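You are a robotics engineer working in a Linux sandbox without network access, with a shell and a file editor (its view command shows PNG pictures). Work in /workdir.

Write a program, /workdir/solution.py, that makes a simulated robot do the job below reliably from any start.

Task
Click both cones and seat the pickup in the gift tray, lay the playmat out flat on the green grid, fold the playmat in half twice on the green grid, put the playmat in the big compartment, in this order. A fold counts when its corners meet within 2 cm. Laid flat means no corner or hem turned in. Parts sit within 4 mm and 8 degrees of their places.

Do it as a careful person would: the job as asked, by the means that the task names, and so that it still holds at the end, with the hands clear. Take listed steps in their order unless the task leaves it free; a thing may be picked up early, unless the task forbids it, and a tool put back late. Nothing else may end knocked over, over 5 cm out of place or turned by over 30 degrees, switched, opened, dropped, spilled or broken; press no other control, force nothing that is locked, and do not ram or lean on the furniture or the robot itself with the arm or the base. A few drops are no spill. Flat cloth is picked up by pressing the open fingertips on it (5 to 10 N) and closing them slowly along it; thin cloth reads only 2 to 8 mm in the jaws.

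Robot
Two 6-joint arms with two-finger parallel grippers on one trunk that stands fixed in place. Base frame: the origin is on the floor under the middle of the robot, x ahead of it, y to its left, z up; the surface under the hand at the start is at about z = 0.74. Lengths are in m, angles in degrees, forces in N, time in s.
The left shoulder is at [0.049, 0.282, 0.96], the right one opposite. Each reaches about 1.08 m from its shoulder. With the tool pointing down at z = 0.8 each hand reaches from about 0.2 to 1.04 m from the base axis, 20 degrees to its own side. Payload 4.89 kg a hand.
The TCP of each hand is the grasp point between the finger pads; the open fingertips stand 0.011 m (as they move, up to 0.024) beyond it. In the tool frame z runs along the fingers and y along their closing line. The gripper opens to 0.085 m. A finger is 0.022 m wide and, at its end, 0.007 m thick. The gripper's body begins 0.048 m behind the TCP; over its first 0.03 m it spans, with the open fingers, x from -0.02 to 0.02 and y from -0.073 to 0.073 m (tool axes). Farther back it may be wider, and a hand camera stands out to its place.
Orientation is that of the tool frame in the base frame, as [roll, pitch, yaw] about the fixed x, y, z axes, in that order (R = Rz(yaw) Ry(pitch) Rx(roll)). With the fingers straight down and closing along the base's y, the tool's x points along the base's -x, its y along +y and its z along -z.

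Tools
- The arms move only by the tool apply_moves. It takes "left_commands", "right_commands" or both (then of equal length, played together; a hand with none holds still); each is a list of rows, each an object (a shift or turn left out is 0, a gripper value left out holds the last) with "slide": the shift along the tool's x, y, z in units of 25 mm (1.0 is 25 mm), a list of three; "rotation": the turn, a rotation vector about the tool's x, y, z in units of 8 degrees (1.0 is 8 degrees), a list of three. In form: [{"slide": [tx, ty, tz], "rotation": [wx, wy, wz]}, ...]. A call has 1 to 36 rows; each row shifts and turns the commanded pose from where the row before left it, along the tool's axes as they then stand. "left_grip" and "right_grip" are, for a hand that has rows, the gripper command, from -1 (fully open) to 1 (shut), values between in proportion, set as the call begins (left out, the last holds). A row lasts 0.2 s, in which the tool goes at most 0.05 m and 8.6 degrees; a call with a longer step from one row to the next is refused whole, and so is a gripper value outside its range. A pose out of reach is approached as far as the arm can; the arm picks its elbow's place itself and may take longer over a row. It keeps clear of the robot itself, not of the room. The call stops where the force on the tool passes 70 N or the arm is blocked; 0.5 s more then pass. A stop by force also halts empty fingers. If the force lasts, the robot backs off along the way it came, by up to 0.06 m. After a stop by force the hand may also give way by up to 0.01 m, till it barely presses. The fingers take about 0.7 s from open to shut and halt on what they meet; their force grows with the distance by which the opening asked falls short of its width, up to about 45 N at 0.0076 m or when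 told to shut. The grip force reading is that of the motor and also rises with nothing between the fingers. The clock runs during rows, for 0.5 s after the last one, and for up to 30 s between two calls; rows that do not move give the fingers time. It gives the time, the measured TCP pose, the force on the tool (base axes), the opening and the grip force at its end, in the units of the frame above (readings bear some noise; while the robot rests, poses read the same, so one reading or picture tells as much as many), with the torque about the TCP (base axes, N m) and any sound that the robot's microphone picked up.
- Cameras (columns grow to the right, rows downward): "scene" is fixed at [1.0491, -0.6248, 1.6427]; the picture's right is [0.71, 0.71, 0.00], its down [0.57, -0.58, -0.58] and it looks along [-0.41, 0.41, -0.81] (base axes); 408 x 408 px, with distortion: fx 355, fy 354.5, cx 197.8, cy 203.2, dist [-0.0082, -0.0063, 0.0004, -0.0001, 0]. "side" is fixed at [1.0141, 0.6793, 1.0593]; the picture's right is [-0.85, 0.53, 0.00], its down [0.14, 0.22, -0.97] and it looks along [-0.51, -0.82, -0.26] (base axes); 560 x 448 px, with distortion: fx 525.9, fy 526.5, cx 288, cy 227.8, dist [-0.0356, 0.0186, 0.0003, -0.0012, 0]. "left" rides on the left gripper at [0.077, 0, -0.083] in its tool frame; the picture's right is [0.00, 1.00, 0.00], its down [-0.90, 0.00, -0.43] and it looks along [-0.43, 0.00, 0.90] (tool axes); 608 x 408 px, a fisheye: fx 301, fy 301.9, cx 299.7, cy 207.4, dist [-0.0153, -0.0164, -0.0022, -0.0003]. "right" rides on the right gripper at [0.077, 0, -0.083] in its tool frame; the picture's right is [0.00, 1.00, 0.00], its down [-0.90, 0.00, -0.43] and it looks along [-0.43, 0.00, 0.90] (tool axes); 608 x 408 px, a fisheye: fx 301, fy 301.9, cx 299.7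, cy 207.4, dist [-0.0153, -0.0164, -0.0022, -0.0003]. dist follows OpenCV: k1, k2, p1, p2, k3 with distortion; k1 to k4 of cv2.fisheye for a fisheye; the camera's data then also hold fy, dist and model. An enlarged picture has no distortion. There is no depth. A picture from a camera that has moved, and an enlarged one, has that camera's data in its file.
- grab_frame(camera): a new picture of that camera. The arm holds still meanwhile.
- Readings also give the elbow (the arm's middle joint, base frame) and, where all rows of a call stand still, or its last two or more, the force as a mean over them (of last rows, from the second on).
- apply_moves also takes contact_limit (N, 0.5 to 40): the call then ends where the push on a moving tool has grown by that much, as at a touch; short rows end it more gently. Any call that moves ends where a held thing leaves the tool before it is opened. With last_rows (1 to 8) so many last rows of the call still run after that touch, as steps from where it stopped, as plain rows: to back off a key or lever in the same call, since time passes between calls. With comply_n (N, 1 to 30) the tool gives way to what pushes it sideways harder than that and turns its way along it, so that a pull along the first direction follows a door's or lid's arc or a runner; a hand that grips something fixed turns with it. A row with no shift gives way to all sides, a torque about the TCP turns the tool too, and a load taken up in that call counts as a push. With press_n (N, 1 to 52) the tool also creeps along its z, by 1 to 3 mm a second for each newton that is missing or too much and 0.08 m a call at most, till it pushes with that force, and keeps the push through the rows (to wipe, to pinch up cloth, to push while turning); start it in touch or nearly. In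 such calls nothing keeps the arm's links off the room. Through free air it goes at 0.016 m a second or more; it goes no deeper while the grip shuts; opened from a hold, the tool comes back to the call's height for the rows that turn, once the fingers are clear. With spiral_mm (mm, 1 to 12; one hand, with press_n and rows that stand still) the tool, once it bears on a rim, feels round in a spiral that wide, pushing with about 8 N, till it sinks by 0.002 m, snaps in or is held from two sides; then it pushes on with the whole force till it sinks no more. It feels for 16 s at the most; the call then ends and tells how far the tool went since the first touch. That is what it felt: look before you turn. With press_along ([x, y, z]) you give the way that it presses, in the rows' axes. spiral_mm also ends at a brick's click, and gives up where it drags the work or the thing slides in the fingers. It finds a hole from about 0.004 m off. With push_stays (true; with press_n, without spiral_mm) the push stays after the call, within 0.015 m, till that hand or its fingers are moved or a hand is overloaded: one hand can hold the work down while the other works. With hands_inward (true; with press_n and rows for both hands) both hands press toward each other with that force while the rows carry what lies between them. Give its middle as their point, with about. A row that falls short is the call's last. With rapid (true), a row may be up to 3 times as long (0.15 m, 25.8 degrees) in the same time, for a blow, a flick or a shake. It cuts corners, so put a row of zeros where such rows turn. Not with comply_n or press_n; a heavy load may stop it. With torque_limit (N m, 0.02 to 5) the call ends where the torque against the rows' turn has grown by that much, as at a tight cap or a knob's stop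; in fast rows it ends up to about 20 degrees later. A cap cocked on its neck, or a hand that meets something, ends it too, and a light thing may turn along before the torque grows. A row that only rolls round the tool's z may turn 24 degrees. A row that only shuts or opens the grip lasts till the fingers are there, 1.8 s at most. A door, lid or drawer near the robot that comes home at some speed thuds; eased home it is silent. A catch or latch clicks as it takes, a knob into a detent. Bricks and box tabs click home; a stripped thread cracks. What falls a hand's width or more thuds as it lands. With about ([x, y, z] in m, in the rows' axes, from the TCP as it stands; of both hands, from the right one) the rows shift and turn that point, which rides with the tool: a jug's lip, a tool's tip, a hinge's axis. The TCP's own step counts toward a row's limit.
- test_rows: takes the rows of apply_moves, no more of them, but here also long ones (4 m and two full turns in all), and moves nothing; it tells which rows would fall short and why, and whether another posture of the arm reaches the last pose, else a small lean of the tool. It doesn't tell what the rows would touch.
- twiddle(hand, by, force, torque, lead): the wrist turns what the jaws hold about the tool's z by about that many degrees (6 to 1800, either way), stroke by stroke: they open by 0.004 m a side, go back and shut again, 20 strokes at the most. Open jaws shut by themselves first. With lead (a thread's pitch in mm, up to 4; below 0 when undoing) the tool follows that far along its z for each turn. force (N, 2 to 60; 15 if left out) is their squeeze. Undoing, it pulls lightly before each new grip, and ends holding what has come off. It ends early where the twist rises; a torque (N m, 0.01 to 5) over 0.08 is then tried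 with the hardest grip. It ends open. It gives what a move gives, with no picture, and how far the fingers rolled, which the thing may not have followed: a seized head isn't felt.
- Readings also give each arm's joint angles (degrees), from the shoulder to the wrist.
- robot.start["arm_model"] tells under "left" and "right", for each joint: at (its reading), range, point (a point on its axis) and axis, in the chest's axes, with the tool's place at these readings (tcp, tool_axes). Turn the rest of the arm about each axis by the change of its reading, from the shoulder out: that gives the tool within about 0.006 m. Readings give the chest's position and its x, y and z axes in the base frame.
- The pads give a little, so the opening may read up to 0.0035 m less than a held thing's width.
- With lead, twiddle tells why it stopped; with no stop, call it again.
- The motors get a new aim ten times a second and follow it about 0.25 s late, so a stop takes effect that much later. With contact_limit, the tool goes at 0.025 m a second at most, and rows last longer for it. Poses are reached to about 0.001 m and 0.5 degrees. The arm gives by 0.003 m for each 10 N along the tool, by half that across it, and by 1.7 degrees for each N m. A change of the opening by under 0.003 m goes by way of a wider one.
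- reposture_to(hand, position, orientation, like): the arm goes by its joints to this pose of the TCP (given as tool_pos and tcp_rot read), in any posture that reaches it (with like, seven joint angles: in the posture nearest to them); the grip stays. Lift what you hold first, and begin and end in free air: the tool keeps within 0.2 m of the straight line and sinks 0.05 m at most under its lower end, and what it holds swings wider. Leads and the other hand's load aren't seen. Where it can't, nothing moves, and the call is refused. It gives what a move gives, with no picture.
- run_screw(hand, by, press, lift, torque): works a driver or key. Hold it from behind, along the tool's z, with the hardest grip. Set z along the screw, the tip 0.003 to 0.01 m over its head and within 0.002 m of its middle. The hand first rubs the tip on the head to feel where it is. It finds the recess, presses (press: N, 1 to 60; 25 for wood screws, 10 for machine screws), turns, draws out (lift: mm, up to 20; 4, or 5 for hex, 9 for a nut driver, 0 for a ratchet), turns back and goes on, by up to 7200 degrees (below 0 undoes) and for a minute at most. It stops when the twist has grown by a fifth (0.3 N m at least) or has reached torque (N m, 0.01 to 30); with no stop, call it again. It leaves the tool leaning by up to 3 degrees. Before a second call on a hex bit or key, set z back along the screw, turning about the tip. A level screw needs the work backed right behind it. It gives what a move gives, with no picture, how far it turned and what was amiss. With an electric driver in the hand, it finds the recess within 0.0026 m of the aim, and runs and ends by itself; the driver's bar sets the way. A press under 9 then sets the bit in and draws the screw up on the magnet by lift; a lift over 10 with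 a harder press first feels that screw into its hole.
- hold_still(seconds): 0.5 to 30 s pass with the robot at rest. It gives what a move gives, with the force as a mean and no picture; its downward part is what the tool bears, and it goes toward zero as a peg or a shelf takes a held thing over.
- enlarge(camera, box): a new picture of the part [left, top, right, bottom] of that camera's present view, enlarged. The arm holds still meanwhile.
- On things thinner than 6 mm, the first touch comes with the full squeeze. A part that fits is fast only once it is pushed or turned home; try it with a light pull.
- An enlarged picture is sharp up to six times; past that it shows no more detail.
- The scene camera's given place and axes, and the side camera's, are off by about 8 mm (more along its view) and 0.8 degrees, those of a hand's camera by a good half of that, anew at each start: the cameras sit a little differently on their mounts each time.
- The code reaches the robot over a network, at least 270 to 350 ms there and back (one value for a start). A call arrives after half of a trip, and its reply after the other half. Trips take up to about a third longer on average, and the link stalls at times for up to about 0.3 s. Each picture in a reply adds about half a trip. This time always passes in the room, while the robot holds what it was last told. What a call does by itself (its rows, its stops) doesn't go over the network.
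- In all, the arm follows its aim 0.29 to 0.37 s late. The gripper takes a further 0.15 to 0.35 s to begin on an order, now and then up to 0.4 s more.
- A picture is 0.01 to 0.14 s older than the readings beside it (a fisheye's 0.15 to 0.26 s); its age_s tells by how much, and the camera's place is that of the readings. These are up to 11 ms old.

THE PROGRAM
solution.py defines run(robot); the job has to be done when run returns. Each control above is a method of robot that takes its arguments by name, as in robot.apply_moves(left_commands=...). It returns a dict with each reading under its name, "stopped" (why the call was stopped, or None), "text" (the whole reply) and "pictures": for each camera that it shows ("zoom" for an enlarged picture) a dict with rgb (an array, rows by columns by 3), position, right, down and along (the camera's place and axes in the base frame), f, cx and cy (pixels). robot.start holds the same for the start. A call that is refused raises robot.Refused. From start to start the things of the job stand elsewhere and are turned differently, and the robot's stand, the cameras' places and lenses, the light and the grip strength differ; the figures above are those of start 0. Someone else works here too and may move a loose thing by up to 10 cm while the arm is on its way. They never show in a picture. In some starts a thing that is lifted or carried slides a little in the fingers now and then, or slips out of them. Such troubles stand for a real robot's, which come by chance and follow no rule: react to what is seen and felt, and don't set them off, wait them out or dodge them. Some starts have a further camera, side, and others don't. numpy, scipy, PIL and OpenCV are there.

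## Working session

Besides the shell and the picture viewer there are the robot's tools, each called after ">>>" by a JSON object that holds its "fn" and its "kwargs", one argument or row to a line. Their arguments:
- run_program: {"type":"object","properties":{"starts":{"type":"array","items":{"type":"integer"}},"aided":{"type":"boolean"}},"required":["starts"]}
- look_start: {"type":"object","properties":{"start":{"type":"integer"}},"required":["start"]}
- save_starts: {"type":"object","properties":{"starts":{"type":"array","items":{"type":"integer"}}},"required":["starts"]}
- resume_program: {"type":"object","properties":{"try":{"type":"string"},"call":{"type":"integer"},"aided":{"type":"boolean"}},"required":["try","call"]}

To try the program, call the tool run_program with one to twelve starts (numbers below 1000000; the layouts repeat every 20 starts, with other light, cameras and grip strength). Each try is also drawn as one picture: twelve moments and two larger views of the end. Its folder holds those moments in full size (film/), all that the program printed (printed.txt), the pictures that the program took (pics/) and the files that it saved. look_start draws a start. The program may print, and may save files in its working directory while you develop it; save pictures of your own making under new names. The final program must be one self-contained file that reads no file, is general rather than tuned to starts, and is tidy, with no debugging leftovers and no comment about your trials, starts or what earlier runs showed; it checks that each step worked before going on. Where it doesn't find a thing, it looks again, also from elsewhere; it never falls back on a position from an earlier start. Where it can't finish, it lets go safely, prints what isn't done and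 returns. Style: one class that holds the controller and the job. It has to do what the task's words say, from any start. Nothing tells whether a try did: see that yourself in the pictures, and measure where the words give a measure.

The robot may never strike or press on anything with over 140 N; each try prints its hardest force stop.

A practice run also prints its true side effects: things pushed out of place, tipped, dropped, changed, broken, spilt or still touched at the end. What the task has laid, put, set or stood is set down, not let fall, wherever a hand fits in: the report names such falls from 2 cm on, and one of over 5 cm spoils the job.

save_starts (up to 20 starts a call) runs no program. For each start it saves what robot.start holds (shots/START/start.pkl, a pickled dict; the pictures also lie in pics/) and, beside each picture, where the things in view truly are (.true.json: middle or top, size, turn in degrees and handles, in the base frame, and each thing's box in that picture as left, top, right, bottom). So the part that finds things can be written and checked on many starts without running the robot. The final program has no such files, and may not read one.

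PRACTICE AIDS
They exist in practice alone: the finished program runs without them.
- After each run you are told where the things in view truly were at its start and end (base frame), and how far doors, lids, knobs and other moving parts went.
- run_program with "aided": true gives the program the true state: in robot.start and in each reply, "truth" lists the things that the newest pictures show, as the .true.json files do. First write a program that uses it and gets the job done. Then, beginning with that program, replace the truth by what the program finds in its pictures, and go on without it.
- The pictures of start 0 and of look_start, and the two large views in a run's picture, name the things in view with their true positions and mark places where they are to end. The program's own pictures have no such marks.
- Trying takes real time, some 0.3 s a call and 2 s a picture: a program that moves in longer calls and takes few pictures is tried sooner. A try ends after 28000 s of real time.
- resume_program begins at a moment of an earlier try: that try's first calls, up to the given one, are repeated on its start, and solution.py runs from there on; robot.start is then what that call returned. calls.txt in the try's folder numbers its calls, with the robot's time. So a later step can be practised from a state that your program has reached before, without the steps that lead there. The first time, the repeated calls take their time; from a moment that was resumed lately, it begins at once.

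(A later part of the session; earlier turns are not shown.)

View /tmp/a.png

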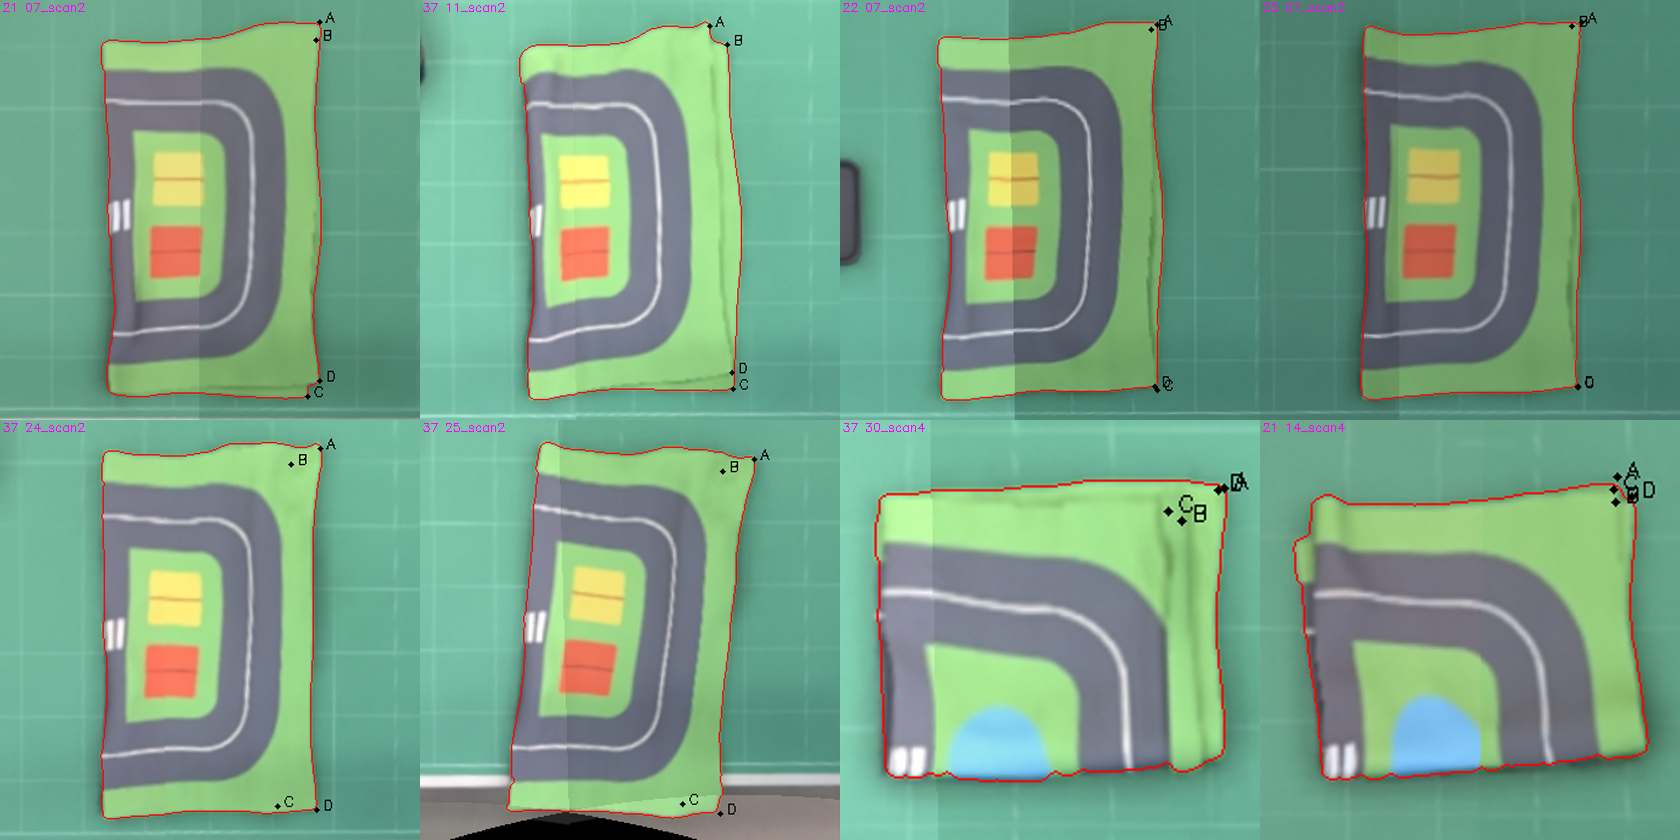

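>>> {"fn": "run_program", "kwargs": {
  "starts": [30,31,32,35,36,37,21,34,22,39,23,38],
  "aided": true
}}

```text
start 30: the program ran to its end; ended at 435 s after 207 calls; force stops 0; side effects: none; picture: runs/051_start30/film.png
truly, at the start (base frame, m): gift tray middle [0.651, -0.315, 0.76], turned -24.0 degrees; mini pickup middle [0.51, 0.494, 0.753], turned 16.0 degrees; traffic cone middle [0.51, 0.03, 0.76], turned 170.0 degrees; traffic cone middle [0.508, 0.175, 0.76], turned 120.0 degrees; playmat middle [0.864, 0.277, 0.76], its own corners [[0.77, 0.347, 0.745], [0.837, 0.181, 0.746], [0.96, 0.206, 0.778], [0.895, 0.384, 0.745]], 29% lying open; green grid top [0.65, 0.01, 0.74], turned 90.0 degrees; big compartment top [0.666, -0.28, 0.744], turned -24.0 degrees; toy tray middle [0.604, 0.321, 0.746], turned -70.0 degrees; red plug middle [0.595, 0.582, 0.746], turned 0.0 degrees; yellow plug middle [0.495, 0.577, 0.746], turned 0.0 degrees; green plug middle [0.645, 0.607, 0.746], turned 0.0 degrees; black plug middle [0.545, 0.625, 0.746], turned 0.0 degrees; mat tray middle [0.862, 0.279, 0.757], turned -74.0 degrees
truly, at the end (base frame, m): gift tray middle [0.649, -0.315, 0.76], turned -24.0 degrees; mini pickup middle [0.675, 0.005, 0.755], turned -180.0 degrees; traffic cone middle [0.675, -0.451, 0.79], turned 169.0 degrees; traffic cone middle [0.532, -0.389, 0.79], turned 109.0 degrees; playmat middle [0.864, 0.277, 0.76], its own corners [[0.77, 0.347, 0.745], [0.837, 0.181, 0.746], [0.96, 0.206, 0.778], [0.895, 0.384, 0.745]], 29% lying open; green grid top [0.65, 0.01, 0.74], turned 90.0 degrees; big compartment top [0.665, -0.28, 0.744], turned -24.0 degrees; yellow plug middle [0.495, 0.577, 0.746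], turned 0.0 degrees; black plug middle [0.545, 0.625, 0.746], turned 0.0 degrees; red plug middle [0.595, 0.582, 0.746], turned 0.0 degrees; toy tray middle [0.599, 0.322, 0.746], turned -69.0 degrees; mat tray middle [0.862, 0.279, 0.757], turned -74.0 degrees; green plug middle [0.645, 0.607, 0.746], turned 0.0 degrees
truly, parts that move: supply switch turns from -12 (shut) to 12 (open) degrees: -12 at the start, -12 to -12 on the way, -12 at the end
EXC RuntimeError: the pickup could not be put in its place

start 31: the program ran to its end; ended at 313 s after 159 calls; force stops 0; side effects: none; picture: runs/051_start31/film.png
truly, at the start (base frame, m): gift tray middle [0.643, -0.153, 0.76], turned 164.0 degrees; mini pickup middle [0.64, 0.133, 0.753], turned -47.0 degrees; traffic cone middle [0.708, 0.174, 0.76], turned 159.0 degrees; traffic cone middle [0.547, 0.268, 0.76], turned -67.0 degrees; playmat middle [0.921, 0.222, 0.76], its own corners [[0.885, 0.334, 0.745], [0.843, 0.161, 0.746], [0.957, 0.109, 0.778], [1.008, 0.291, 0.745]], 29% lying open; green grid top [0.7, -0.04, 0.74], turned 90.0 degrees; big compartment top [0.633, -0.19, 0.744], turned 164.0 degrees; toy tray middle [0.683, 0.326, 0.746], turned -85.0 degrees; red plug middle [0.645, 0.532, 0.746], turned 0.0 degrees; yellow plug middle [0.545, 0.527, 0.746], turned 0.0 degrees; green plug middle [0.695, 0.557, 0.746], turned 0.0 degrees; black plug middle [0.595, 0.575, 0.746], turned 0.0 degrees; supply switch middle [0.841, 0.62, 0.815], turned to -12.0 degrees (shut -12.0, open 12.0)
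truly, at the end (base frame, m): gift tray middle [0.643, -0.468, 0.76], turned 164.0 degrees; mini pickup middle [0.674, -0.359, 0.775], turned 164.0 degrees; traffic cone middle [0.749, -0.38, 0.79], turned 171.0 degrees; traffic cone middle [0.599, -0.337, 0.79], turned -67.0 degrees; playmat middle [0.658, -0.064, 0.743], its own corners [[0.817, -0.154, 0.742], [0.804, -0.15, 0.741], [0.508, -0.14, 0.741], [0.52, -0.151, 0.745]], 52% lying open; green grid top [0.7, -0.04, 0.74], turned 90.0 degrees; big compartment top [0.633, -0.505, 0.744], turned 164.0 degrees; toy tray middle [0.683, 0.326, 0.746], turned -85.0 degrees; mat tray middle [0.92, 0.222, 0.757], turned -109.0 degrees
truly, parts that move: supply switch turns from -12 (shut) to 12 (open) degrees: -12 at the start, -12 to -12 on the way, -12 at the end
EXC AssertionError: FOLDED

start 32: the program ran to its end; ended at 350 s after 180 calls; force stops 0; side effects: none; picture: runs/051_start32/film.png
truly, at the start (base frame, m): gift tray middle [0.577, -0.056, 0.76], turned -171.0 degrees; mini pickup middle [0.403, 0.363, 0.753], turned 52.0 degrees; traffic cone middle [0.502, 0.209, 0.76], turned 74.0 degrees; traffic cone middle [0.377, 0.188, 0.76], turned 119.0 degrees; playmat middle [0.707, 0.317, 0.76], its own corners [[0.652, 0.422, 0.745], [0.64, 0.244, 0.746], [0.762, 0.212, 0.778], [0.781, 0.4, 0.745]], 29% lying open; green grid top [0.55, 0.01, 0.74], turned 90.0 degrees; big compartment top [0.584, -0.094, 0.744], turned -171.0 degrees; supply switch middle [0.691, 0.67, 0.815], turned to -12.0 degrees (shut -12.0, open 12.0); toy tray middle [0.522, 0.356, 0.746], turned -96.0 degrees; mat tray middle [0.706, 0.32, 0.757], turned -99.0 degrees; green plug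 middle [0.545, 0.607, 0.746], turned 0.0 degrees; red plug middle [0.495, 0.582, 0.746], turned 0.0 degrees; black plug middle [0.445, 0.625, 0.746], turned 0.0 degrees; yellow plug middle [0.395, 0.577, 0.746], turned 0.0 degrees
truly, at the end (base frame, m): gift tray middle [0.573, -0.406, 0.76], turned -170.0 degrees; mini pickup middle [0.555, -0.295, 0.775], turned -170.0 degrees; traffic cone middle [0.477, -0.308, 0.79], turned 74.0 degrees; traffic cone middle [0.63, -0.28, 0.79], turned 119.0 degrees; playmat middle [0.515, -0.022, 0.743], its own corners [[0.67, -0.11, 0.745], [0.665, -0.102, 0.741], [0.37, -0.104, 0.741], [0.376, -0.111, 0.745]], 52% lying open; green grid top [0.55, 0.01, 0.74], turned 90.0 degrees; big compartment top [0.58, -0.444, 0.744], turned -170.0 degrees; toy tray middle [0.522, 0.356, 0.746], turned -96.0 degrees; mat tray middle [0.706, 0.319, 0.757], turned -99.0 degrees
truly, parts that move: supply switch turns from -12 (shut) to 12 (open) degrees: -12 at the start, -12 to -12 on the way, -12 at the end
EXC AssertionError: FOLDED

start 35: the program ran to its end; ended at 353 s after 171 calls; force stops 0; side effects: none; picture: runs/051_start35/film.png
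truly, at the start (base frame, m): gift tray middle [0.613, -0.143, 0.76], turned 7.0 degrees; mini pickup middle [0.613, 0.183, 0.753], turned -71.0 degrees; traffic cone middle [0.5, 0.448, 0.76], turned -36.0 degrees; traffic cone middle [0.489, 0.154, 0.76], turned 127.0 degrees; playmat middle [0.796, 0.361, 0.76], its own corners [[0.702, 0.432, 0.745], [0.767, 0.266, 0.746], [0.891, 0.289, 0.778], [0.828, 0.468, 0.745]], 29% lying open; green grid top [0.65, 0.06, 0.74], turned 90.0 degrees; big compartment top [0.609, -0.105, 0.744], turned 7.0 degrees; toy tray middle [0.61, 0.4, 0.746], turned -90.0 degrees; mat tray middle [0.794, 0.363, 0.757], turned -74.0 degrees; red plug middle [0.595, 0.632, 0.746], turned 0.0 degrees; green plug middle [0.645, 0.657, 0.746], turned 0.0 degrees; yellow plug middle [0.495, 0.627, 0.746], turned 0.0 degrees; black plug middle [0.545, 0.675, 0.746], turned 0.0 degrees; supply switch middle [0.791, 0.72, 0.815], turned to -12.0 degrees (shut -12.0, open 12.0)
truly, at the end (base frame, m): gift tray middle [0.617, -0.359, 0.76], turned 7.0 degrees; mini pickup middle [0.633, -0.472, 0.777], turned 7.0 degrees; traffic cone middle [0.554, -0.482, 0.79], turned -36.0 degrees; traffic cone middle [0.708, -0.463, 0.79], turned 128.0 degrees; playmat middle [0.616, 0.022, 0.742], its own corners [[0.772, -0.068, 0.742], [0.767, -0.062, 0.741], [0.472, -0.064, 0.741], [0.474, -0.064, 0.743]], 52% lying open; green grid top [0.65, 0.06, 0.74], turned 90.0 degrees; big compartment top [0.613, -0.321, 0.744], turned 7.0 degrees; toy tray middle [0.61, 0.4, 0.746], turned -90.0 degrees; mat tray middle [0.794, 0.363, 0.757], turned -74.0 degrees
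truly, parts that move: supply switch turns from -12 (shut) to 12 (open) degrees: -12 at the start, -12 to -12 on the way, -12 at the end
EXC AssertionError: FOLDED

start 36: the program ran to its end; ended at 314 s after 149 calls; force stops 0; side effects: none; picture: runs/051_start36/film.png
truly, at the start (base frame, m): gift tray middle [0.657, -0.196, 0.76], turned -171.0 degrees; mini pickup middle [0.496, 0.271, 0.753], turned -15.0 degrees; traffic cone middle [0.673, 0.199, 0.76], turned 109.0 degrees; traffic cone middle [0.483, -0.048, 0.76], turned 108.0 degrees; playmat middle [0.888, 0.286, 0.76], its own corners [[0.792, 0.355, 0.745], [0.861, 0.19, 0.746], [0.984, 0.216, 0.778], [0.918, 0.393, 0.745]], 29% lying open; green grid top [0.65, 0.01, 0.74], turned 90.0 degrees; big compartment top [0.663, -0.234, 0.744], turned -171.0 degrees; toy tray middle [0.628, 0.345, 0.746], turned -81.0 degrees; yellow plug middle [0.495, 0.577, 0.746], turned 0.0 degrees; red plug middle [0.595, 0.582, 0.746], turned 0.0 degrees; black plug middle [0.545, 0.625, 0.746], turned 0.0 degrees; green plug middle [0.645, 0.607, 0.746], turned 0.0 degrees
truly, at the end (base frame, m): gift tray middle [0.656, -0.412, 0.76], turned -171.0 degrees; mini pickup middle [0.638, -0.301, 0.775], turned -171.0 degrees; traffic cone middle [0.561, -0.312, 0.79], turned 119.0 degrees; traffic cone middle [0.715, -0.287, 0.79], turned 109.0 degrees; playmat middle [0.616, -0.031, 0.743], its own corners [[0.771, -0.115, 0.742], [0.771, -0.109, 0.741], [0.474, -0.118, 0.742], [0.473, -0.116, 0.744]], 51% lying open; green grid top [0.65, 0.01, 0.74], turned 90.0 degrees; big compartment top [0.663, -0.45, 0.744], turned -171.0 degrees; toy tray middle [0.628, 0.345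, 0.746], turned -81.0 degrees
truly, parts that move: supply switch turns from -12 (shut) to 12 (open) degrees: -12 at the start, -12 to -12 on the way, -12 at the end
EXC AssertionError: FOLDED

start 37: the program ran to its end; ended at 382 s after 186 calls; force stops 0; side effects: none; picture: runs/051_start37/film.png
truly, at the start (base frame, m): gift tray middle [0.789, -0.392, 0.76], turned -103.0 degrees; mini pickup middle [0.568, 0.279, 0.753], turned 76.0 degrees; traffic cone middle [0.578, 0.053, 0.76], turned 8.0 degrees; traffic cone middle [0.692, 0.123, 0.76], turned 58.0 degrees; playmat middle [0.853, 0.224, 0.76], its own corners [[0.76, 0.297, 0.745], [0.822, 0.129, 0.746], [0.946, 0.15, 0.778], [0.887, 0.33, 0.745]], 28% lying open; green grid top [0.7, -0.04, 0.74], turned 90.0 degrees; big compartment top [0.827, -0.401, 0.744], turned -103.0 degrees; toy tray middle [0.67, 0.307, 0.746], turned -91.0 degrees; red plug middle [0.645, 0.533, 0.746], turned 0.0 degrees; green plug middle [0.695, 0.558, 0.746], turned 0.0 degrees; yellow plug middle [0.545, 0.528, 0.746], turned 0.0 degrees; black plug middle [0.595, 0.575, 0.746], turned 0.0 degrees; supply switch middle [0.84, 0.62, 0.815], turned to -12.0 degrees (shut -12.0, open 12.0); mat tray middle [0.851, 0.226, 0.757], turned -75.0 degrees
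truly, at the end (base frame, m): gift tray middle [0.788, -0.435, 0.76], turned -103.0 degrees; mini pickup middle [0.677, -0.41, 0.775], turned -103.0 degrees; traffic cone middle [0.659, -0.485, 0.79], turned 10.0 degrees; traffic cone middle [0.694, -0.333, 0.79], turned 59.0 degrees; playmat middle [0.667, -0.068, 0.743], its own corners [[0.824, -0.153, 0.746], [0.819, -0.149, 0.741], [0.523, -0.155, 0.742], [0.525, -0.156, 0.743]], 51% lying open; green grid top [0.7, -0.04, 0.74], turned 90.0 degrees; big compartment top [0.825, -0.444, 0.744], turned -103.0 degrees; toy tray middle [0.67, 0.307, 0.746], turned -91.0 degrees; mat tray middle [0.853, 0.224, 0.757], turned -75.0 degrees
truly, parts that move: supply switch turns from -12 (shut) to 12 (open) degrees: -12 at the start, -12 to -12 on the way, -12 at the end
EXC AssertionError: FOLDED

start 21: the program ran to its end; ended at 304 s after 150 calls; force stops 0; side effects: none; picture: runs/051_start21/film.png
truly, at the start (base frame, m): gift tray middle [0.74, -0.462, 0.76], turned -163.0 degrees; mini pickup middle [0.562, 0.309, 0.753], turned 61.0 degrees; traffic cone middle [0.689, -0.042, 0.76], turned -100.0 degrees; traffic cone middle [0.58, 0.043, 0.76], turned -3.0 degrees; playmat middle [0.843, 0.22, 0.76], its own corners [[0.8, 0.329, 0.745], [0.768, 0.154, 0.746], [0.886, 0.109, 0.778], [0.926, 0.294, 0.745]], 29% lying open; green grid top [0.7, -0.09, 0.74], turned 90.0 degrees; big compartment top [0.751, -0.499, 0.744], turned -163.0 degrees; toy tray middle [0.662, 0.254, 0.746], turned -88.0 degrees; yellow plug middle [0.545, 0.477, 0.746], turned 0.0 degrees; red plug middle [0.645, 0.482, 0.746], turned 0.0 degrees
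truly, at the end (base frame, m): gift tray middle [0.739, -0.518, 0.76], turned -163.0 degrees; mini pickup middle [0.706, -0.41, 0.775], turned -164.0 degrees; traffic cone middle [0.631, -0.432, 0.79], turned -101.0 degrees; traffic cone middle [0.78, -0.386, 0.79], turned -17.0 degrees; playmat middle [0.664, -0.097, 0.743], its own corners [[0.82, -0.185, 0.743], [0.815, -0.175, 0.741], [0.52, -0.183, 0.741], [0.523, -0.184, 0.744]], 52% lying open; green grid top [0.7, -0.09, 0.74], turned 90.0 degrees; big compartment top [0.751, -0.555, 0.744], turned -163.0 degrees; toy tray middle [0.662, 0.254, 0.746], turned -88.0 degrees; mat tray middle [0.842, 0.22, 0.757], turned -106.0 degrees
truly, parts that move: supply switch turns from -12 (shut) to 12 (open) degrees: -12 at the start, -12 to -12 on the way, -12 at the end
EXC AssertionError: FOLDED

start 34: the program ran to its end; ended at 445 s after 226 calls; force stops 0; side effects: none; picture: runs/051_start34/film.png
truly, at the start (base frame, m): gift tray middle [0.649, -0.231, 0.76], turned 6.0 degrees; mini pickup middle [0.751, 0.162, 0.753], turned 120.0 degrees; traffic cone middle [0.601, 0.501, 0.76], turned 121.0 degrees; traffic cone middle [0.717, -0.009, 0.76], turned -129.0 degrees; playmat middle [0.915, 0.324, 0.76], its own corners [[0.826, 0.402, 0.745], [0.878, 0.231, 0.746], [1.004, 0.245, 0.778], [0.954, 0.428, 0.745]], 29% lying open; green grid top [0.7, 0.01, 0.74], turned 90.0 degrees; big compartment top [0.645, -0.193, 0.744], turned 6.0 degrees; toy tray middle [0.636, 0.254, 0.746], turned -79.0 degrees; red plug middle [0.645, 0.582, 0.746], turned 0.0 degrees; yellow plug middle [0.545, 0.577, 0.746], turned 0.0 degrees; green plug middle [0.695, 0.607, 0.746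], turned 0.0 degrees; black plug middle [0.595, 0.625, 0.746], turned 0.0 degrees; supply switch middle [0.841, 0.67, 0.815], turned to -12.0 degrees (shut -12.0, open 12.0); mat tray middle [0.913, 0.327, 0.757], turned -79.0 degrees
truly, at the end (base frame, m): gift tray middle [0.65, -0.403, 0.76], turned 7.0 degrees; mini pickup middle [0.663, -0.516, 0.775], turned 7.0 degrees; traffic cone middle [0.741, -0.507, 0.79], turned 132.0 degrees; traffic cone middle [0.586, -0.526, 0.79], turned -131.0 degrees; playmat middle [0.664, -0.027, 0.743], its own corners [[0.82, -0.114, 0.743], [0.816, -0.104, 0.741], [0.519, -0.111, 0.744], [0.523, -0.115, 0.745]], 50% lying open; green grid top [0.7, 0.01, 0.74], turned 90.0 degrees; big compartment top [0.645, -0.365, 0.744], turned 7.0 degrees; toy tray middle [0.636, 0.254, 0.746], turned -79.0 degrees
truly, parts that move: supply switch turns from -12 (shut) to 12 (open) degrees: -12 at the start, -12 to -12 on the way, -12 at the end
EXC AssertionError: FOLDED

start 22: the program ran to its end; ended at 314 s after 149 calls; force stops 0; side effects: none; picture: runs/051_start22/film.png
truly, at the start (base frame, m): gift tray middle [0.624, -0.431, 0.76], turned -109.0 degrees; mini pickup middle [0.47, 0.164, 0.753], turned -56.0 degrees; traffic cone middle [0.464, 0.362, 0.76], turned -154.0 degrees; traffic cone middle [0.427, -0.098, 0.76], turned -95.0 degrees; playmat middle [0.832, 0.215, 0.76], its own corners [[0.763, 0.311, 0.745], [0.777, 0.132, 0.746], [0.902, 0.119, 0.778], [0.894, 0.308, 0.745]], 29% lying open; green grid top [0.6, -0.09, 0.74], turned 90.0 degrees; big compartment top [0.661, -0.444, 0.744], turned -109.0 degrees; toy tray middle [0.565, 0.162, 0.746], turned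 -90.0 degrees; mat tray middle [0.831, 0.218, 0.757], turned -91.0 degrees
truly, at the end (base frame, m): gift tray middle [0.626, -0.497, 0.76], turned -109.0 degrees; mini pickup middle [0.518, -0.461, 0.775], turned -109.0 degrees; traffic cone middle [0.492, -0.533, 0.79], turned -155.0 degrees; traffic cone middle [0.543, -0.386, 0.79], turned -95.0 degrees; playmat middle [0.567, -0.097, 0.743], its own corners [[0.723, -0.185, 0.742], [0.716, -0.181, 0.741], [0.422, -0.183, 0.743], [0.427, -0.183, 0.745]], 52% lying open; green grid top [0.6, -0.09, 0.74], turned 90.0 degrees; big compartment top [0.662, -0.509, 0.744], turned -109.0 degrees; toy tray middle [0.565, 0.162, 0.746], turned -90.0 degrees
truly, parts that move: supply switch turns from -12 (shut) to 12 (open) degrees: -12 at the start, -12 to -12 on the way, -12 at the end
EXC AssertionError: FOLDED

start 39: the program ran to its end; ended at 322 s after 157 calls; force stops 0; side effects: none; picture: runs/051_start39/film.png
truly, at the start (base frame, m): gift tray middle [0.73, -0.484, 0.76], turned -173.0 degrees; mini pickup middle [0.669, 0.293, 0.757], turned -95.0 degrees; traffic cone middle [0.67, 0.211, 0.764], turned -77.0 degrees; traffic cone middle [0.578, 0.064, 0.76], turned -94.0 degrees; playmat middle [0.887, 0.205, 0.76], its own corners [[0.864, 0.321, 0.745], [0.802, 0.153, 0.746], [0.91, 0.089, 0.778], [0.981, 0.264, 0.745]], 29% lying open; green grid top [0.7, -0.09, 0.74], turned 90.0 degrees; big compartment top [0.734, -0.523, 0.744], turned -173.0 degrees; toy tray middle [0.673, 0.295, 0.746], turned -80.0 degrees
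truly, at the end (base frame, m): gift tray middle [0.731, -0.485, 0.76], turned -173.0 degrees; mini pickup middle [0.717, -0.372, 0.775], turned -173.0 degrees; traffic cone middle [0.639, -0.382, 0.79], turned -83.0 degrees; traffic cone middle [0.794, -0.363, 0.79], turned -94.0 degrees; playmat middle [0.665, -0.1, 0.743], its own corners [[0.822, -0.186, 0.746], [0.818, -0.178, 0.741], [0.521, -0.186, 0.741], [0.523, -0.186, 0.746]], 51% lying open; green grid top [0.7, -0.09, 0.74], turned 90.0 degrees; big compartment top [0.735, -0.523, 0.744], turned -173.0 degrees; toy tray middle [0.673, 0.295, 0.746], turned -80.0 degrees; mat tray middle [0.887, 0.208, 0.757], turned -116.0 degrees
truly, parts that move: supply switch turns from -12 (shut) to 12 (open) degrees: -12 at the start, -12 to -12 on the way, -12 at the end
EXC AssertionError: FOLDED

start 23: the program ran to its end; ended at 295 s after 147 calls; force stops 0; side effects: none; picture: runs/051_start23/film.png
truly, at the start (base frame, m): gift tray middle [0.718, -0.3, 0.76], turned 165.0 degrees; mini pickup middle [0.546, 0.255, 0.753], turned -139.0 degrees; traffic cone middle [0.531, -0.047, 0.76], turned 118.0 degrees; traffic cone middle [0.669, 0.029, 0.76], turned -146.0 degrees; playmat middle [0.834, 0.337, 0.76], its own corners [[0.755, 0.424, 0.745], [0.788, 0.248, 0.746], [0.914, 0.249, 0.778], [0.885, 0.436, 0.745]], 29% lying open; green grid top [0.7, 0.01, 0.74], turned 90.0 degrees; big compartment top [0.708, -0.337, 0.744], turned 165.0 degrees; toy tray middle [0.642, 0.395, 0.746], turned -89.0 degrees
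truly, at the end (base frame, m): gift tray middle [0.718, -0.417, 0.76], turned 165.0 degrees; mini pickup middle [0.748, -0.306, 0.775], turned 164.0 degrees; traffic cone middle [0.672, -0.286, 0.79], turned 117.0 degrees; traffic cone middle [0.823, -0.327, 0.79], turned -145.0 degrees; playmat middle [0.664, -0.028, 0.743], its own corners [[0.82, -0.114, 0.747], [0.818, -0.105, 0.741], [0.521, -0.115, 0.742], [0.521, -0.114, 0.744]], 51% lying open; green grid top [0.7, 0.01, 0.74], turned 90.0 degrees; big compartment top [0.708, -0.454, 0.744], turned 165.0 degrees; toy tray middle [0.642, 0.395, 0.746], turned -89.0 degrees; mat tray middle [0.832, 0.339, 0.757], turned -85.0 degrees
truly, parts that move: supply switch turns from -12 (shut) to 12 (open) degrees: -12 at the start, -12 to -12 on the way, -12 at the end
EXC AssertionError: FOLDED

start 38: the program ran to its end; ended at 297 s after 143 calls; force stops 0; side effects: none; picture: runs/051_start38/film.png
truly, at the start (base frame, m): gift tray middle [0.571, -0.51, 0.76], turned -77.0 degrees; mini pickup middle [0.542, -0.018, 0.753], turned -29.0 degrees; traffic cone middle [0.418, -0.051, 0.76], turned -96.0 degrees; traffic cone middle [0.475, 0.314, 0.764], turned -24.0 degrees; playmat middle [0.719, 0.188, 0.76], its own corners [[0.628, 0.263, 0.745], [0.687, 0.094, 0.746], [0.811, 0.113, 0.778], [0.755, 0.294, 0.745]], 29% lying open; green grid top [0.55, -0.09, 0.74], turned 90.0 degrees; big compartment top [0.608, -0.501, 0.744], turned -77.0 degrees; mat tray middle [0.717, 0.191, 0.757], turned -76.0 degrees; toy tray middle [0.498, 0.282, 0.746], turned -74.0 degrees; red plug middle [0.495, 0.483, 0.746], turned 0.0 degrees; green plug middle [0.545, 0.508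, 0.746], turned 0.0 degrees; supply switch middle [0.69, 0.57, 0.815], turned to -12.0 degrees (shut -12.0, open 12.0)
truly, at the end (base frame, m): gift tray middle [0.57, -0.509, 0.76], turned -76.0 degrees; mini pickup middle [0.461, -0.537, 0.775], turned -76.0 degrees; traffic cone middle [0.477, -0.612, 0.79], turned -96.0 degrees; traffic cone middle [0.441, -0.461, 0.79], turned 17.0 degrees; playmat middle [0.515, -0.1, 0.743], its own corners [[0.669, -0.189, 0.742], [0.667, -0.183, 0.741], [0.372, -0.185, 0.741], [0.371, -0.185, 0.743]], 51% lying open; green grid top [0.55, -0.09, 0.74], turned 90.0 degrees; big compartment top [0.607, -0.5, 0.744], turned -76.0 degrees; toy tray middle [0.498, 0.282, 0.746], turned -74.0 degrees; mat tray middle [0.717, 0.19, 0.757], turned -76.0 degrees
truly, parts that move: supply switch turns from -12 (shut) to 12 (open) degrees: -12 at the start, -12 to -12 on the way, -12 at the end
EXC AssertionError: FOLDED
```

```bash
cd /workdir; python3 dev/a53.py 51 flat,fold1; for f in runs/051_start*/log.txt; do echo "$(echo $f | cut -c10-16) $(grep VARIANT $f) $(grep EDGE $f | cut -c1-10) rubs $(awk '/stretched/{n=0} / rub /{n++} /fold plan/{printf "%d ", n; exit}' $f) $(grep -A4 stretched $f | grep 'TRUE\|stretched' | sed 's/call.*TRUE//' | tr '\n' ' ')"; done; cut -c1-200 runs/051_start30/log.txt | sed -n 1,140p
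```

```text
start21 0 S S flat d9 L-4,7 fold1 [4, 11] !raise AssertionError('FOLDED') !AssertionError: FOLDED
start22 0 S S flat d11 L2,1 fold1 [5, 8] !raise AssertionError('FOLDED') !AssertionError: FOLDED
start23 0 S S flat d-5 L0,3 fold1 [2, 11] !raise AssertionError('FOLDED') !AssertionError: FOLDED
start30 0 !123.4 SLIP stopped in row 8 (left hand): the held thing left !256.7 SLIP stopped in row 17 (right hand): the held thing le !raise RuntimeError(problem) !RuntimeError: the pickup could not be put in its place
start31 1 S S flat d-1 L0,0 fold1 [14, 17] !raise AssertionError('FOLDED') !AssertionError: FOLDED
start32 0 S S S flat d8 L-1,3 fold1 [10, 10] !raise AssertionError('FOLDED') !AssertionError: FOLDED
start34 1 !150.2 SLIP stopped in row 4 (right hand): the held thing lef !200.7 SLIP stopped in row 14 (right hand): the held thing le !224.2 SLIP stopped in row 8 (right hand): the held thing lef S S flat d5 L3,1 fold1 [6, 11] !raise AssertionError('FOLDED') !AssertionError: FOLDED
start35 1 S S S flat d6 L-2,0 fold1 [3, 8] !raise AssertionError('FOLDED') !AssertionError: FOLDED
start36 0 S S flat d-6 L-1,6 fold1 [3, 6] !raise AssertionError('FOLDED') !AssertionError: FOLDED
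start37 1 !138.3 SLIP stopped in row 9 (right hand): the held thing lef S S flat d-4 L-2,6 fold1 [2, 8] !raise AssertionError('FOLDED') !AssertionError: FOLDED
start38 1 S S flat d-4 L3,10 fold1 [2, 6] !raise AssertionError('FOLDED') !AssertionError: FOLDED
start39 1 S S flat d4 L-2,9 fold1 [5, 10] !raise AssertionError('FOLDED') !AssertionError: FOLDED
start21 VARIANT 0 EDGE 0.479 rubs 0  235.0 stretched 0.124 256.7  [[861, 27, 1], [507, 11, 1], [513, -281, 2], [867, -269, 2]] 1.0 
start22 VARIANT 0 EDGE 0.380 rubs 1  228.6 stretched 0.121 251.9  [[770, 29, 8], [443, 31, 15], [419, -261, 1], [777, -267, 2]] 0.95 
start23 VARIANT 0 EDGE 0.480 rubs 1  209.5 stretched 0.123 231.6  [[868, 128, 6], [515, 111, 1], [521, -182, 1], [878, -166, 2]] 0.99 
start30 VARIANT 0  rubs  
start31 VARIANT 1 EDGE 0.479 rubs 2  215.4 stretched 0.122 237.2  [[885, 78, 1], [546, 88, 3], [519, -206, 1], [878, -214, 3]] 0.98 
start32 VARIANT 0 EDGE 0.330 rubs 0  282.7 stretched 0.124 303.8  [[716, 131, 5], [368, 115, 8], [372, -178, 4], [729, -161, 2]] 1.0 
start34 VARIANT 1 EDGE 0.479 rubs 0  382.4 stretched 0.118 404.0  [[875, 120, 1], [525, 113, 5], [525, -180, 1], [879, -174, 2]] 0.99 
start35 VARIANT 1 EDGE 0.430 rubs 2  249.8 stretched 0.12 271.7  [[832, 191, 1], [494, 185, 1], [480, -111, 1], [837, -102, 1]] 0.97 
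start36 VARIANT 0 EDGE 0.430 rubs 1  227.3 stretched 0.121 250.2  [[834, 109, 1], [486, 98, 14], [482, -193, 3], [835, -184, 2]] 0.99 
start37 VARIANT 1 EDGE 0.480 rubs 2  283.7 stretched 0.122 305.8  [[864, 77, 1], [536, 87, 1], [508, -209, 1], [863, -221, 1]] 0.96 
start38 VARIANT 1 EDGE 0.329 rubs 1  209.0 stretched 0.123 231.5  [[717, 28, 1], [363, 6, 1], [373, -284, 7], [728, -265, 1]] 0.99 
start39 VARIANT 1 EDGE 0.478 rubs 1  235.0 stretched 0.123 256.2  [[863, 31, 4], [512, 4, 9], [524, -287, 7], [879, -262, 3]] 0.98 
VARIANT 0
11.2 calib [436, 402, 370, 351, 418, 375, 254, 218] 0.247 [ 4.6 -5.2  5.7 -6.7 -0.3  4.1 -3.8  2.8 -1.9  4.9  4.  16.3] [ 0.6493  0.0098 -0.133 ]
11.2 spot cone [0.508 0.176] 0.0013
11.2 spot cone [0.511 0.031] 0.0017
11.2 spot pickup [0.509 0.494] 0.0018
21.6 see cone [0.5078 0.1759 0.7398] 0.0 6e-05 0.74
28.9 grasp right [0.5072, 0.1765, 0.7762, -0.4003, 0.1021, 0.2993] F [-0.4, 0.4, -0.5] w 0.0 gf 15.7 []
35.7 spot cone [0.59  0.176] 0.0015
35.7 spot cone [0.51  0.028] 0.0019
43.7 see cone [0.5885 0.1744 0.7395] 0.0 5e-05 0.74
50.6 grasp right [0.5871, 0.1735, 0.7789, 30.4, 0.1518, -0.2588] F [-0.5, -0.1, 0.6] w 0.0145 gf 20.0 []
52.4 held [-0.0013  0.0002  0.0389] [(array([-0.0001,  0.0008,  0.0405]), np.float64(0.0001)), (array([-0.0015,  0.001 ,  0.0441]), np.float64(7e-05))] [30.   0.5 -0.3]
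57.3 peg [-0.0007 -0.0001] [0.0116 0.0108] 0.51
59.5 held [-0.0001  0.0008  0.0405] [(array([-0.0002,  0.001 ,  0.0405]), np.float64(0.00014)), (array([-0.0024,  0.0013,  0.0464]), np.float64(8e-05))] [19.8  0.5 -0.3]
66.5 touch -0.0105 right [0.5311, -0.3902, 0.821, 20.2, -0.2815, -0.1036] F [-0.4, -0.2, 0.6] w 0.014 gf 20.0 ["stopped in row 4 (right hand): the force on the tool changed by as much as was asked; th
69.2 spiral -0.0005 right [0.5316, -0.3896, 0.811, 20.2, 0.0345, -0.0938] F [-0.1, -0.4, 1.0] w 0.014 gf 19.9 ['the right tool went since the first touch: [-0.0002, -0.0002, -0.0008]', 'heard: snap', 
74.8 insert [  0.6486  -0.3156 336.3311] 14 21 1.0
74.8 see cone [ 0.5319 -0.3885  0.7697] 0.0 4e-05 0.77
74.8 seated cone [ 0.     -0.0002] 0
79.6 see cone [0.5099 0.0304 0.7395] 0.0 7e-05 0.74
85.9 grasp right [0.509, 0.0285, 0.7777, 0.0, 0.0, 0.1] F [0.4, 0.0, 0.3] w 0.014 gf 19.5 []
87.7 held [-0.0008  0.0019  0.0377] [(array([-0.0005,  0.0004,  0.0377]), np.float64(0.00019)), (array([-0.0043,  0.0009,  0.0481]), np.float64(9e-05))] [-0.1  0.9  0. ]
92.4 peg [-0.0002 -0.0005] [0.0122 0.0102] 0.54
94.6 held [-0.0005  0.0004  0.0377] [(array([0.0002, 0.0001, 0.0377]), np.float64(0.00018)), (array([-0.0032,  0.0005,  0.0468]), np.float64(9e-05))] [ 0.  1. -0.]
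102.7 touch -0.0001 right [0.6733, -0.4512, 0.8078, -0.0004, -0.1, -0.5] F [-0.1, 0.5, 0.0] w 0.014 gf 19.3 ['heard: snap', "stopped in row 8 (right hand): the force on the tool changed by as much as 
107.7 insert [  0.6487  -0.3151 336.2466] 14 21 1.0
107.7 see cone [ 0.6744 -0.4505  0.7699] 0.0 4e-05 0.77
107.7 seated cone [ 0.0002 -0.0002] 0
111.4 see pickup [0.5104 0.4948 0.7403] -163.8 0.00019 0.74
118.7 grasp left [0.5112, 0.4954, 0.7756, 16.4, 0.0282, -0.0959] F [-0.6, 0.2, 0.2] w 0.0292 gf 19.5 []
120.4 held [ 0.0009 -0.0003  0.0356] [(array([0.0018, 0.0009, 0.0356]), np.float64(0.00031)), (array([0.0012, 0.0009, 0.0363]), np.float64(0.00027))] [-163.8    0.2   -0.3]
123.4 SLIP stopped in row 8 (left hand): the held thing left the tool; the commanded pose is now the measured one
142.1 spot pickup [0.535 0.438] 0.0018
146.4 see pickup [0.5316 0.4378 0.7463] 173.2 0.00128 0.74
146.4 fallen pickup [0.5389 0.4368 0.74  ] -96.3 0.0013 [False, False, True, False, False]
151.1 see pickup [0.5331 0.4339 0.7492] 177.2 0.00115 0.74
151.1 fallen pickup [0.5362 0.4363 0.74  ] 88.8 0.00101 [False, False, True, False, False]
158.5 grasp left [0.5358, 0.4365, 0.7637, 88.8999, -0.0981, 0.1019] F [-1.0, 0.7, 5.0] w 0.0662 gf 19.6 []
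178.6 see pickup [0.6431 0.041  0.74  ] 0.0 1.0 0.74
178.6 fallen pickup [0.6387 0.0414 0.74  ] 89.9 0.00123 [False, False, True, False, False]
183.3 see pickup [0.6425 0.0427 0.74  ] 0.0 1.0 0.74
183.3 fallen pickup [0.6424 0.0394 0.74  ] -91.5 0.0008 [False, False, True, False, False]
197.8 grasp left [0.6428, 0.0248, 0.7615, -91.3828, 44.9832, -1.243] F [0.3, 0.3, -0.1] w 0.0656 gf 19.4 []
204.1 righted left [0.6404, 0.0585, 0.7741, -91.5635, -40.0874, 1.011] F [0.6, 0.3, 0.0] w 0.0656 gf 18.6 ["stopped in row 9 (left hand): the force on the tool changed by as much as was asked; the com
216.4 see pickup [0.6439 0.0588 0.74  ] 0.0 1.0 0.74
216.4 fallen pickup [0.6404 0.058  0.74  ] 94.1 0.00149 [False, True, False, False, False]
221.1 see pickup [0.6404 0.0522 0.74  ] 0.0 1.0 0.74
221.1 fallen pickup [0.6401 0.0587 0.74  ] 88.3 0.00158 [False, True, False, False, False]
225.7 spot pickup [0.641 0.058] 0.0025
233.3 see pickup [0.6435 0.0585 0.74  ] 0.0 1.0 0.74
233.3 fallen pickup [0.6401 0.0578 0.74  ] 94.2 0.00127 [False, True, False, False, False]
237.9 see pickup [0.641  0.0544 0.74  ] 0.0 1.0 0.74
237.9 fallen pickup [0.6404 0.0587 0.74  ] 88.4 0.00136 [False, True, False, False, False]
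244.5 see pickup [0.638  0.0571 0.74  ] 0.0 1.0 0.74
244.5 fallen pickup [0.6375 0.052  0.74  ] -97.7 0.00142 [False, True, False, False, False]
252.3 grasp right [0.6366, 0.0526, 0.7621, 82.2998, -0.1848, 0.1259] F [0.7, 0.7, -0.1] w 0.0659 gf 20.1 []
256.7 SLIP stopped in row 17 (right hand): the held thing left the tool; the commanded pose is now the measured one
274.0 spot pickup [0.657 0.009] 0.0029
281.3 see pickup [0.6548 0.0104 0.74  ] 0.0 1.0 0.74
281.3 fallen pickup [0.6496 0.011  0.74  ] -177.0 0.00142 [False, True, False, False, False]
289.0 grasp right [0.6496, 0.0114, 0.7608, 3.1001, 0.1053, -0.0944] F [-0.4, 0.1, -0.7] w 0.0663 gf 19.8 []
304.2 see pickup [0.5486 0.1309 0.74  ] 0.0 1.0 0.74
304.2 fallen pickup [0.5452 0.1299 0.74  ] 100.2 0.00124 [False, True, False, False, False]
308.6 see pickup [0.5458 0.1243 0.74  ] 0.0 1.0 0.74
308.6 fallen pickup [0.5448 0.1307 0.74  ] 94.4 0.00155 [False, True, False, False, False]
313.0 see pickup [0.5485 0.1307 0.74  ] 0.0 1.0 0.74
313.0 fallen pickup [0.5451 0.1297 0.74  ] 100.3 0.00127 [False, True, False, False, False]
317.4 see pickup [0.546  0.1244 0.74  ] 0.0 1.0 0.74
317.4 fallen pickup [0.5449 0.1308 0.74  ] 94.4 0.00159 [False, True, False, False, False]
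321.6 spot pickup [0.546 0.131] 0.0026
329.3 see pickup [0.5486 0.1306 0.74  ] 0.0 1.0 0.74
329.3 fallen pickup [0.5454 0.1304 0.74  ] 98.7 0.00106 [False, True, False, False, False]
333.8 see pickup [0.5458 0.1242 0.74  ] 0.0 1.0 0.74
333.8 fallen pickup [0.5447 0.1306 0.74  ] 94.3 0.00159 [False, True, False, False, False]
338.1 spot pickup [0.546 0.122] 0.0027
346.0 see pickup [0.5486 0.1309 0.74  ] 0.0 1.0 0.74
346.0 fallen pickup [0.5451 0.1299 0.74  ] 100.3 0.00127 [False, True, False, False, False]
350.4 see pickup [0.5459 0.1263 0.74  ] 0.0 1.0 0.74
350.4 fallen pickup [0.5449 0.1307 0.74  ] 94.3 0.00142 [False, True, False, False, False]
358.0 grasp right [0.5456, 0.1319, 0.7606, -85.5999, 0.092, 0.1074] F [-0.7, -0.2, -0.7] w 0.0657 gf 19.3 []
371.9 see pickup [0.6789 0.0077 0.74  ] 0.0 1.0 0.74
371.9 fallen pickup [0.6752 0.007  0.74  ] 95.9 0.00117 [False, True, False, False, False]
376.4 see pickup [0.6762 0.0015 0.74  ] 0.0 1.0 0.74
376.4 fallen pickup [0.6756 0.0079 0.74  ] 90.5 0.00155 [False, True, False, False, False]
380.9 see pickup [0.679  0.0078 0.74  ] 0.0 1.0 0.74
380.9 fallen pickup [0.6755 0.0076 0.74  ] 94.9 0.00112 [False, True, False, False, False]
385.5 see pickup [0.676  0.0013 0.74  ] 0.0 1.0 0.74
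385.5 fallen pickup [0.6755 0.0077 0.74  ] 90.4 0.00155 [False, True, False, False, False]
389.9 spot pickup [ 0.675 -0.001] 0.0026
397.2 see pickup [0.6791 0.0079 0.74  ] 0.0 1.0 0.74
397.2 fallen pickup [0.6755 0.0071 0.74  ] 96.2 0.00128 [False, True, False, False, False]
401.8 see pickup [0.676  0.0015 0.74  ] 0.0 1.0 0.74
401.8 fallen pickup [0.6754 0.0079 0.74  ] 90.3 0.00157 [False, True, False, False, False]
406.2 spot pickup [ 0.675 -0.001] 0.0026
413.6 see pickup [0.6792 0.0082 0.74  ] 0.0 1.0 0.74
413.6 fallen pickup [0.6756 0.0072 0.74  ] 96.1 0.00134 [False, True, False, False, False]
418.4 see pickup [0.6762 0.0012 0.74  ] 0.0 1.0 0.74
418.4 fallen pickup [0.6756 0.0077 0.74  ] 90.4 0.0016 [False, True, False, False, False]
422.8 spot pickup [0.677 0.008] 0.0028
430.3 see pickup [0.679  0.0078 0.74  ] 0.0 1.0 0.74
430.3 fallen pickup [0.6754 0.007  0.74  ] 96.1 0.00125 [False, True, False, False, False]
434.7 see pickup [0.6759 0.0014 0.74  ] 0.0 1.0 0.74
434.7 fallen pickup [0.6755 0.0078 0.74  ] 90.4 0.00158 [False, True, False, False, False]
Traceback (most recent call last):
  File "solution.py", line 2139, in run
    f(_Spy(robot))
    ~^^^^^^^^^^^^^
  File "solution.py", line 2206, in run
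    j.pack_parts()
    ~~~~~~~~~~~~^^
  File "solution.py", line 1194, in pack_parts
    self.pack_part(kind, x)
    ~~~~~~~~~~~~~~^^^^^^^^^
  File "solution.py", line 1182, in pack_part
    require(False, f'the {kind} could not be put in its place')
    ~~~~~~~^^^^^^^^^^^^^^^^^^^^^^^^^^^^^^^^^^^^^^^^^^^^^^^^^^^^
  File "solution.py", line 341, in require
    raise RuntimeError(problem)
RuntimeError: the pickup could not be put in its place
wall 911 Wed Dec 23 03:51:19 2026
```

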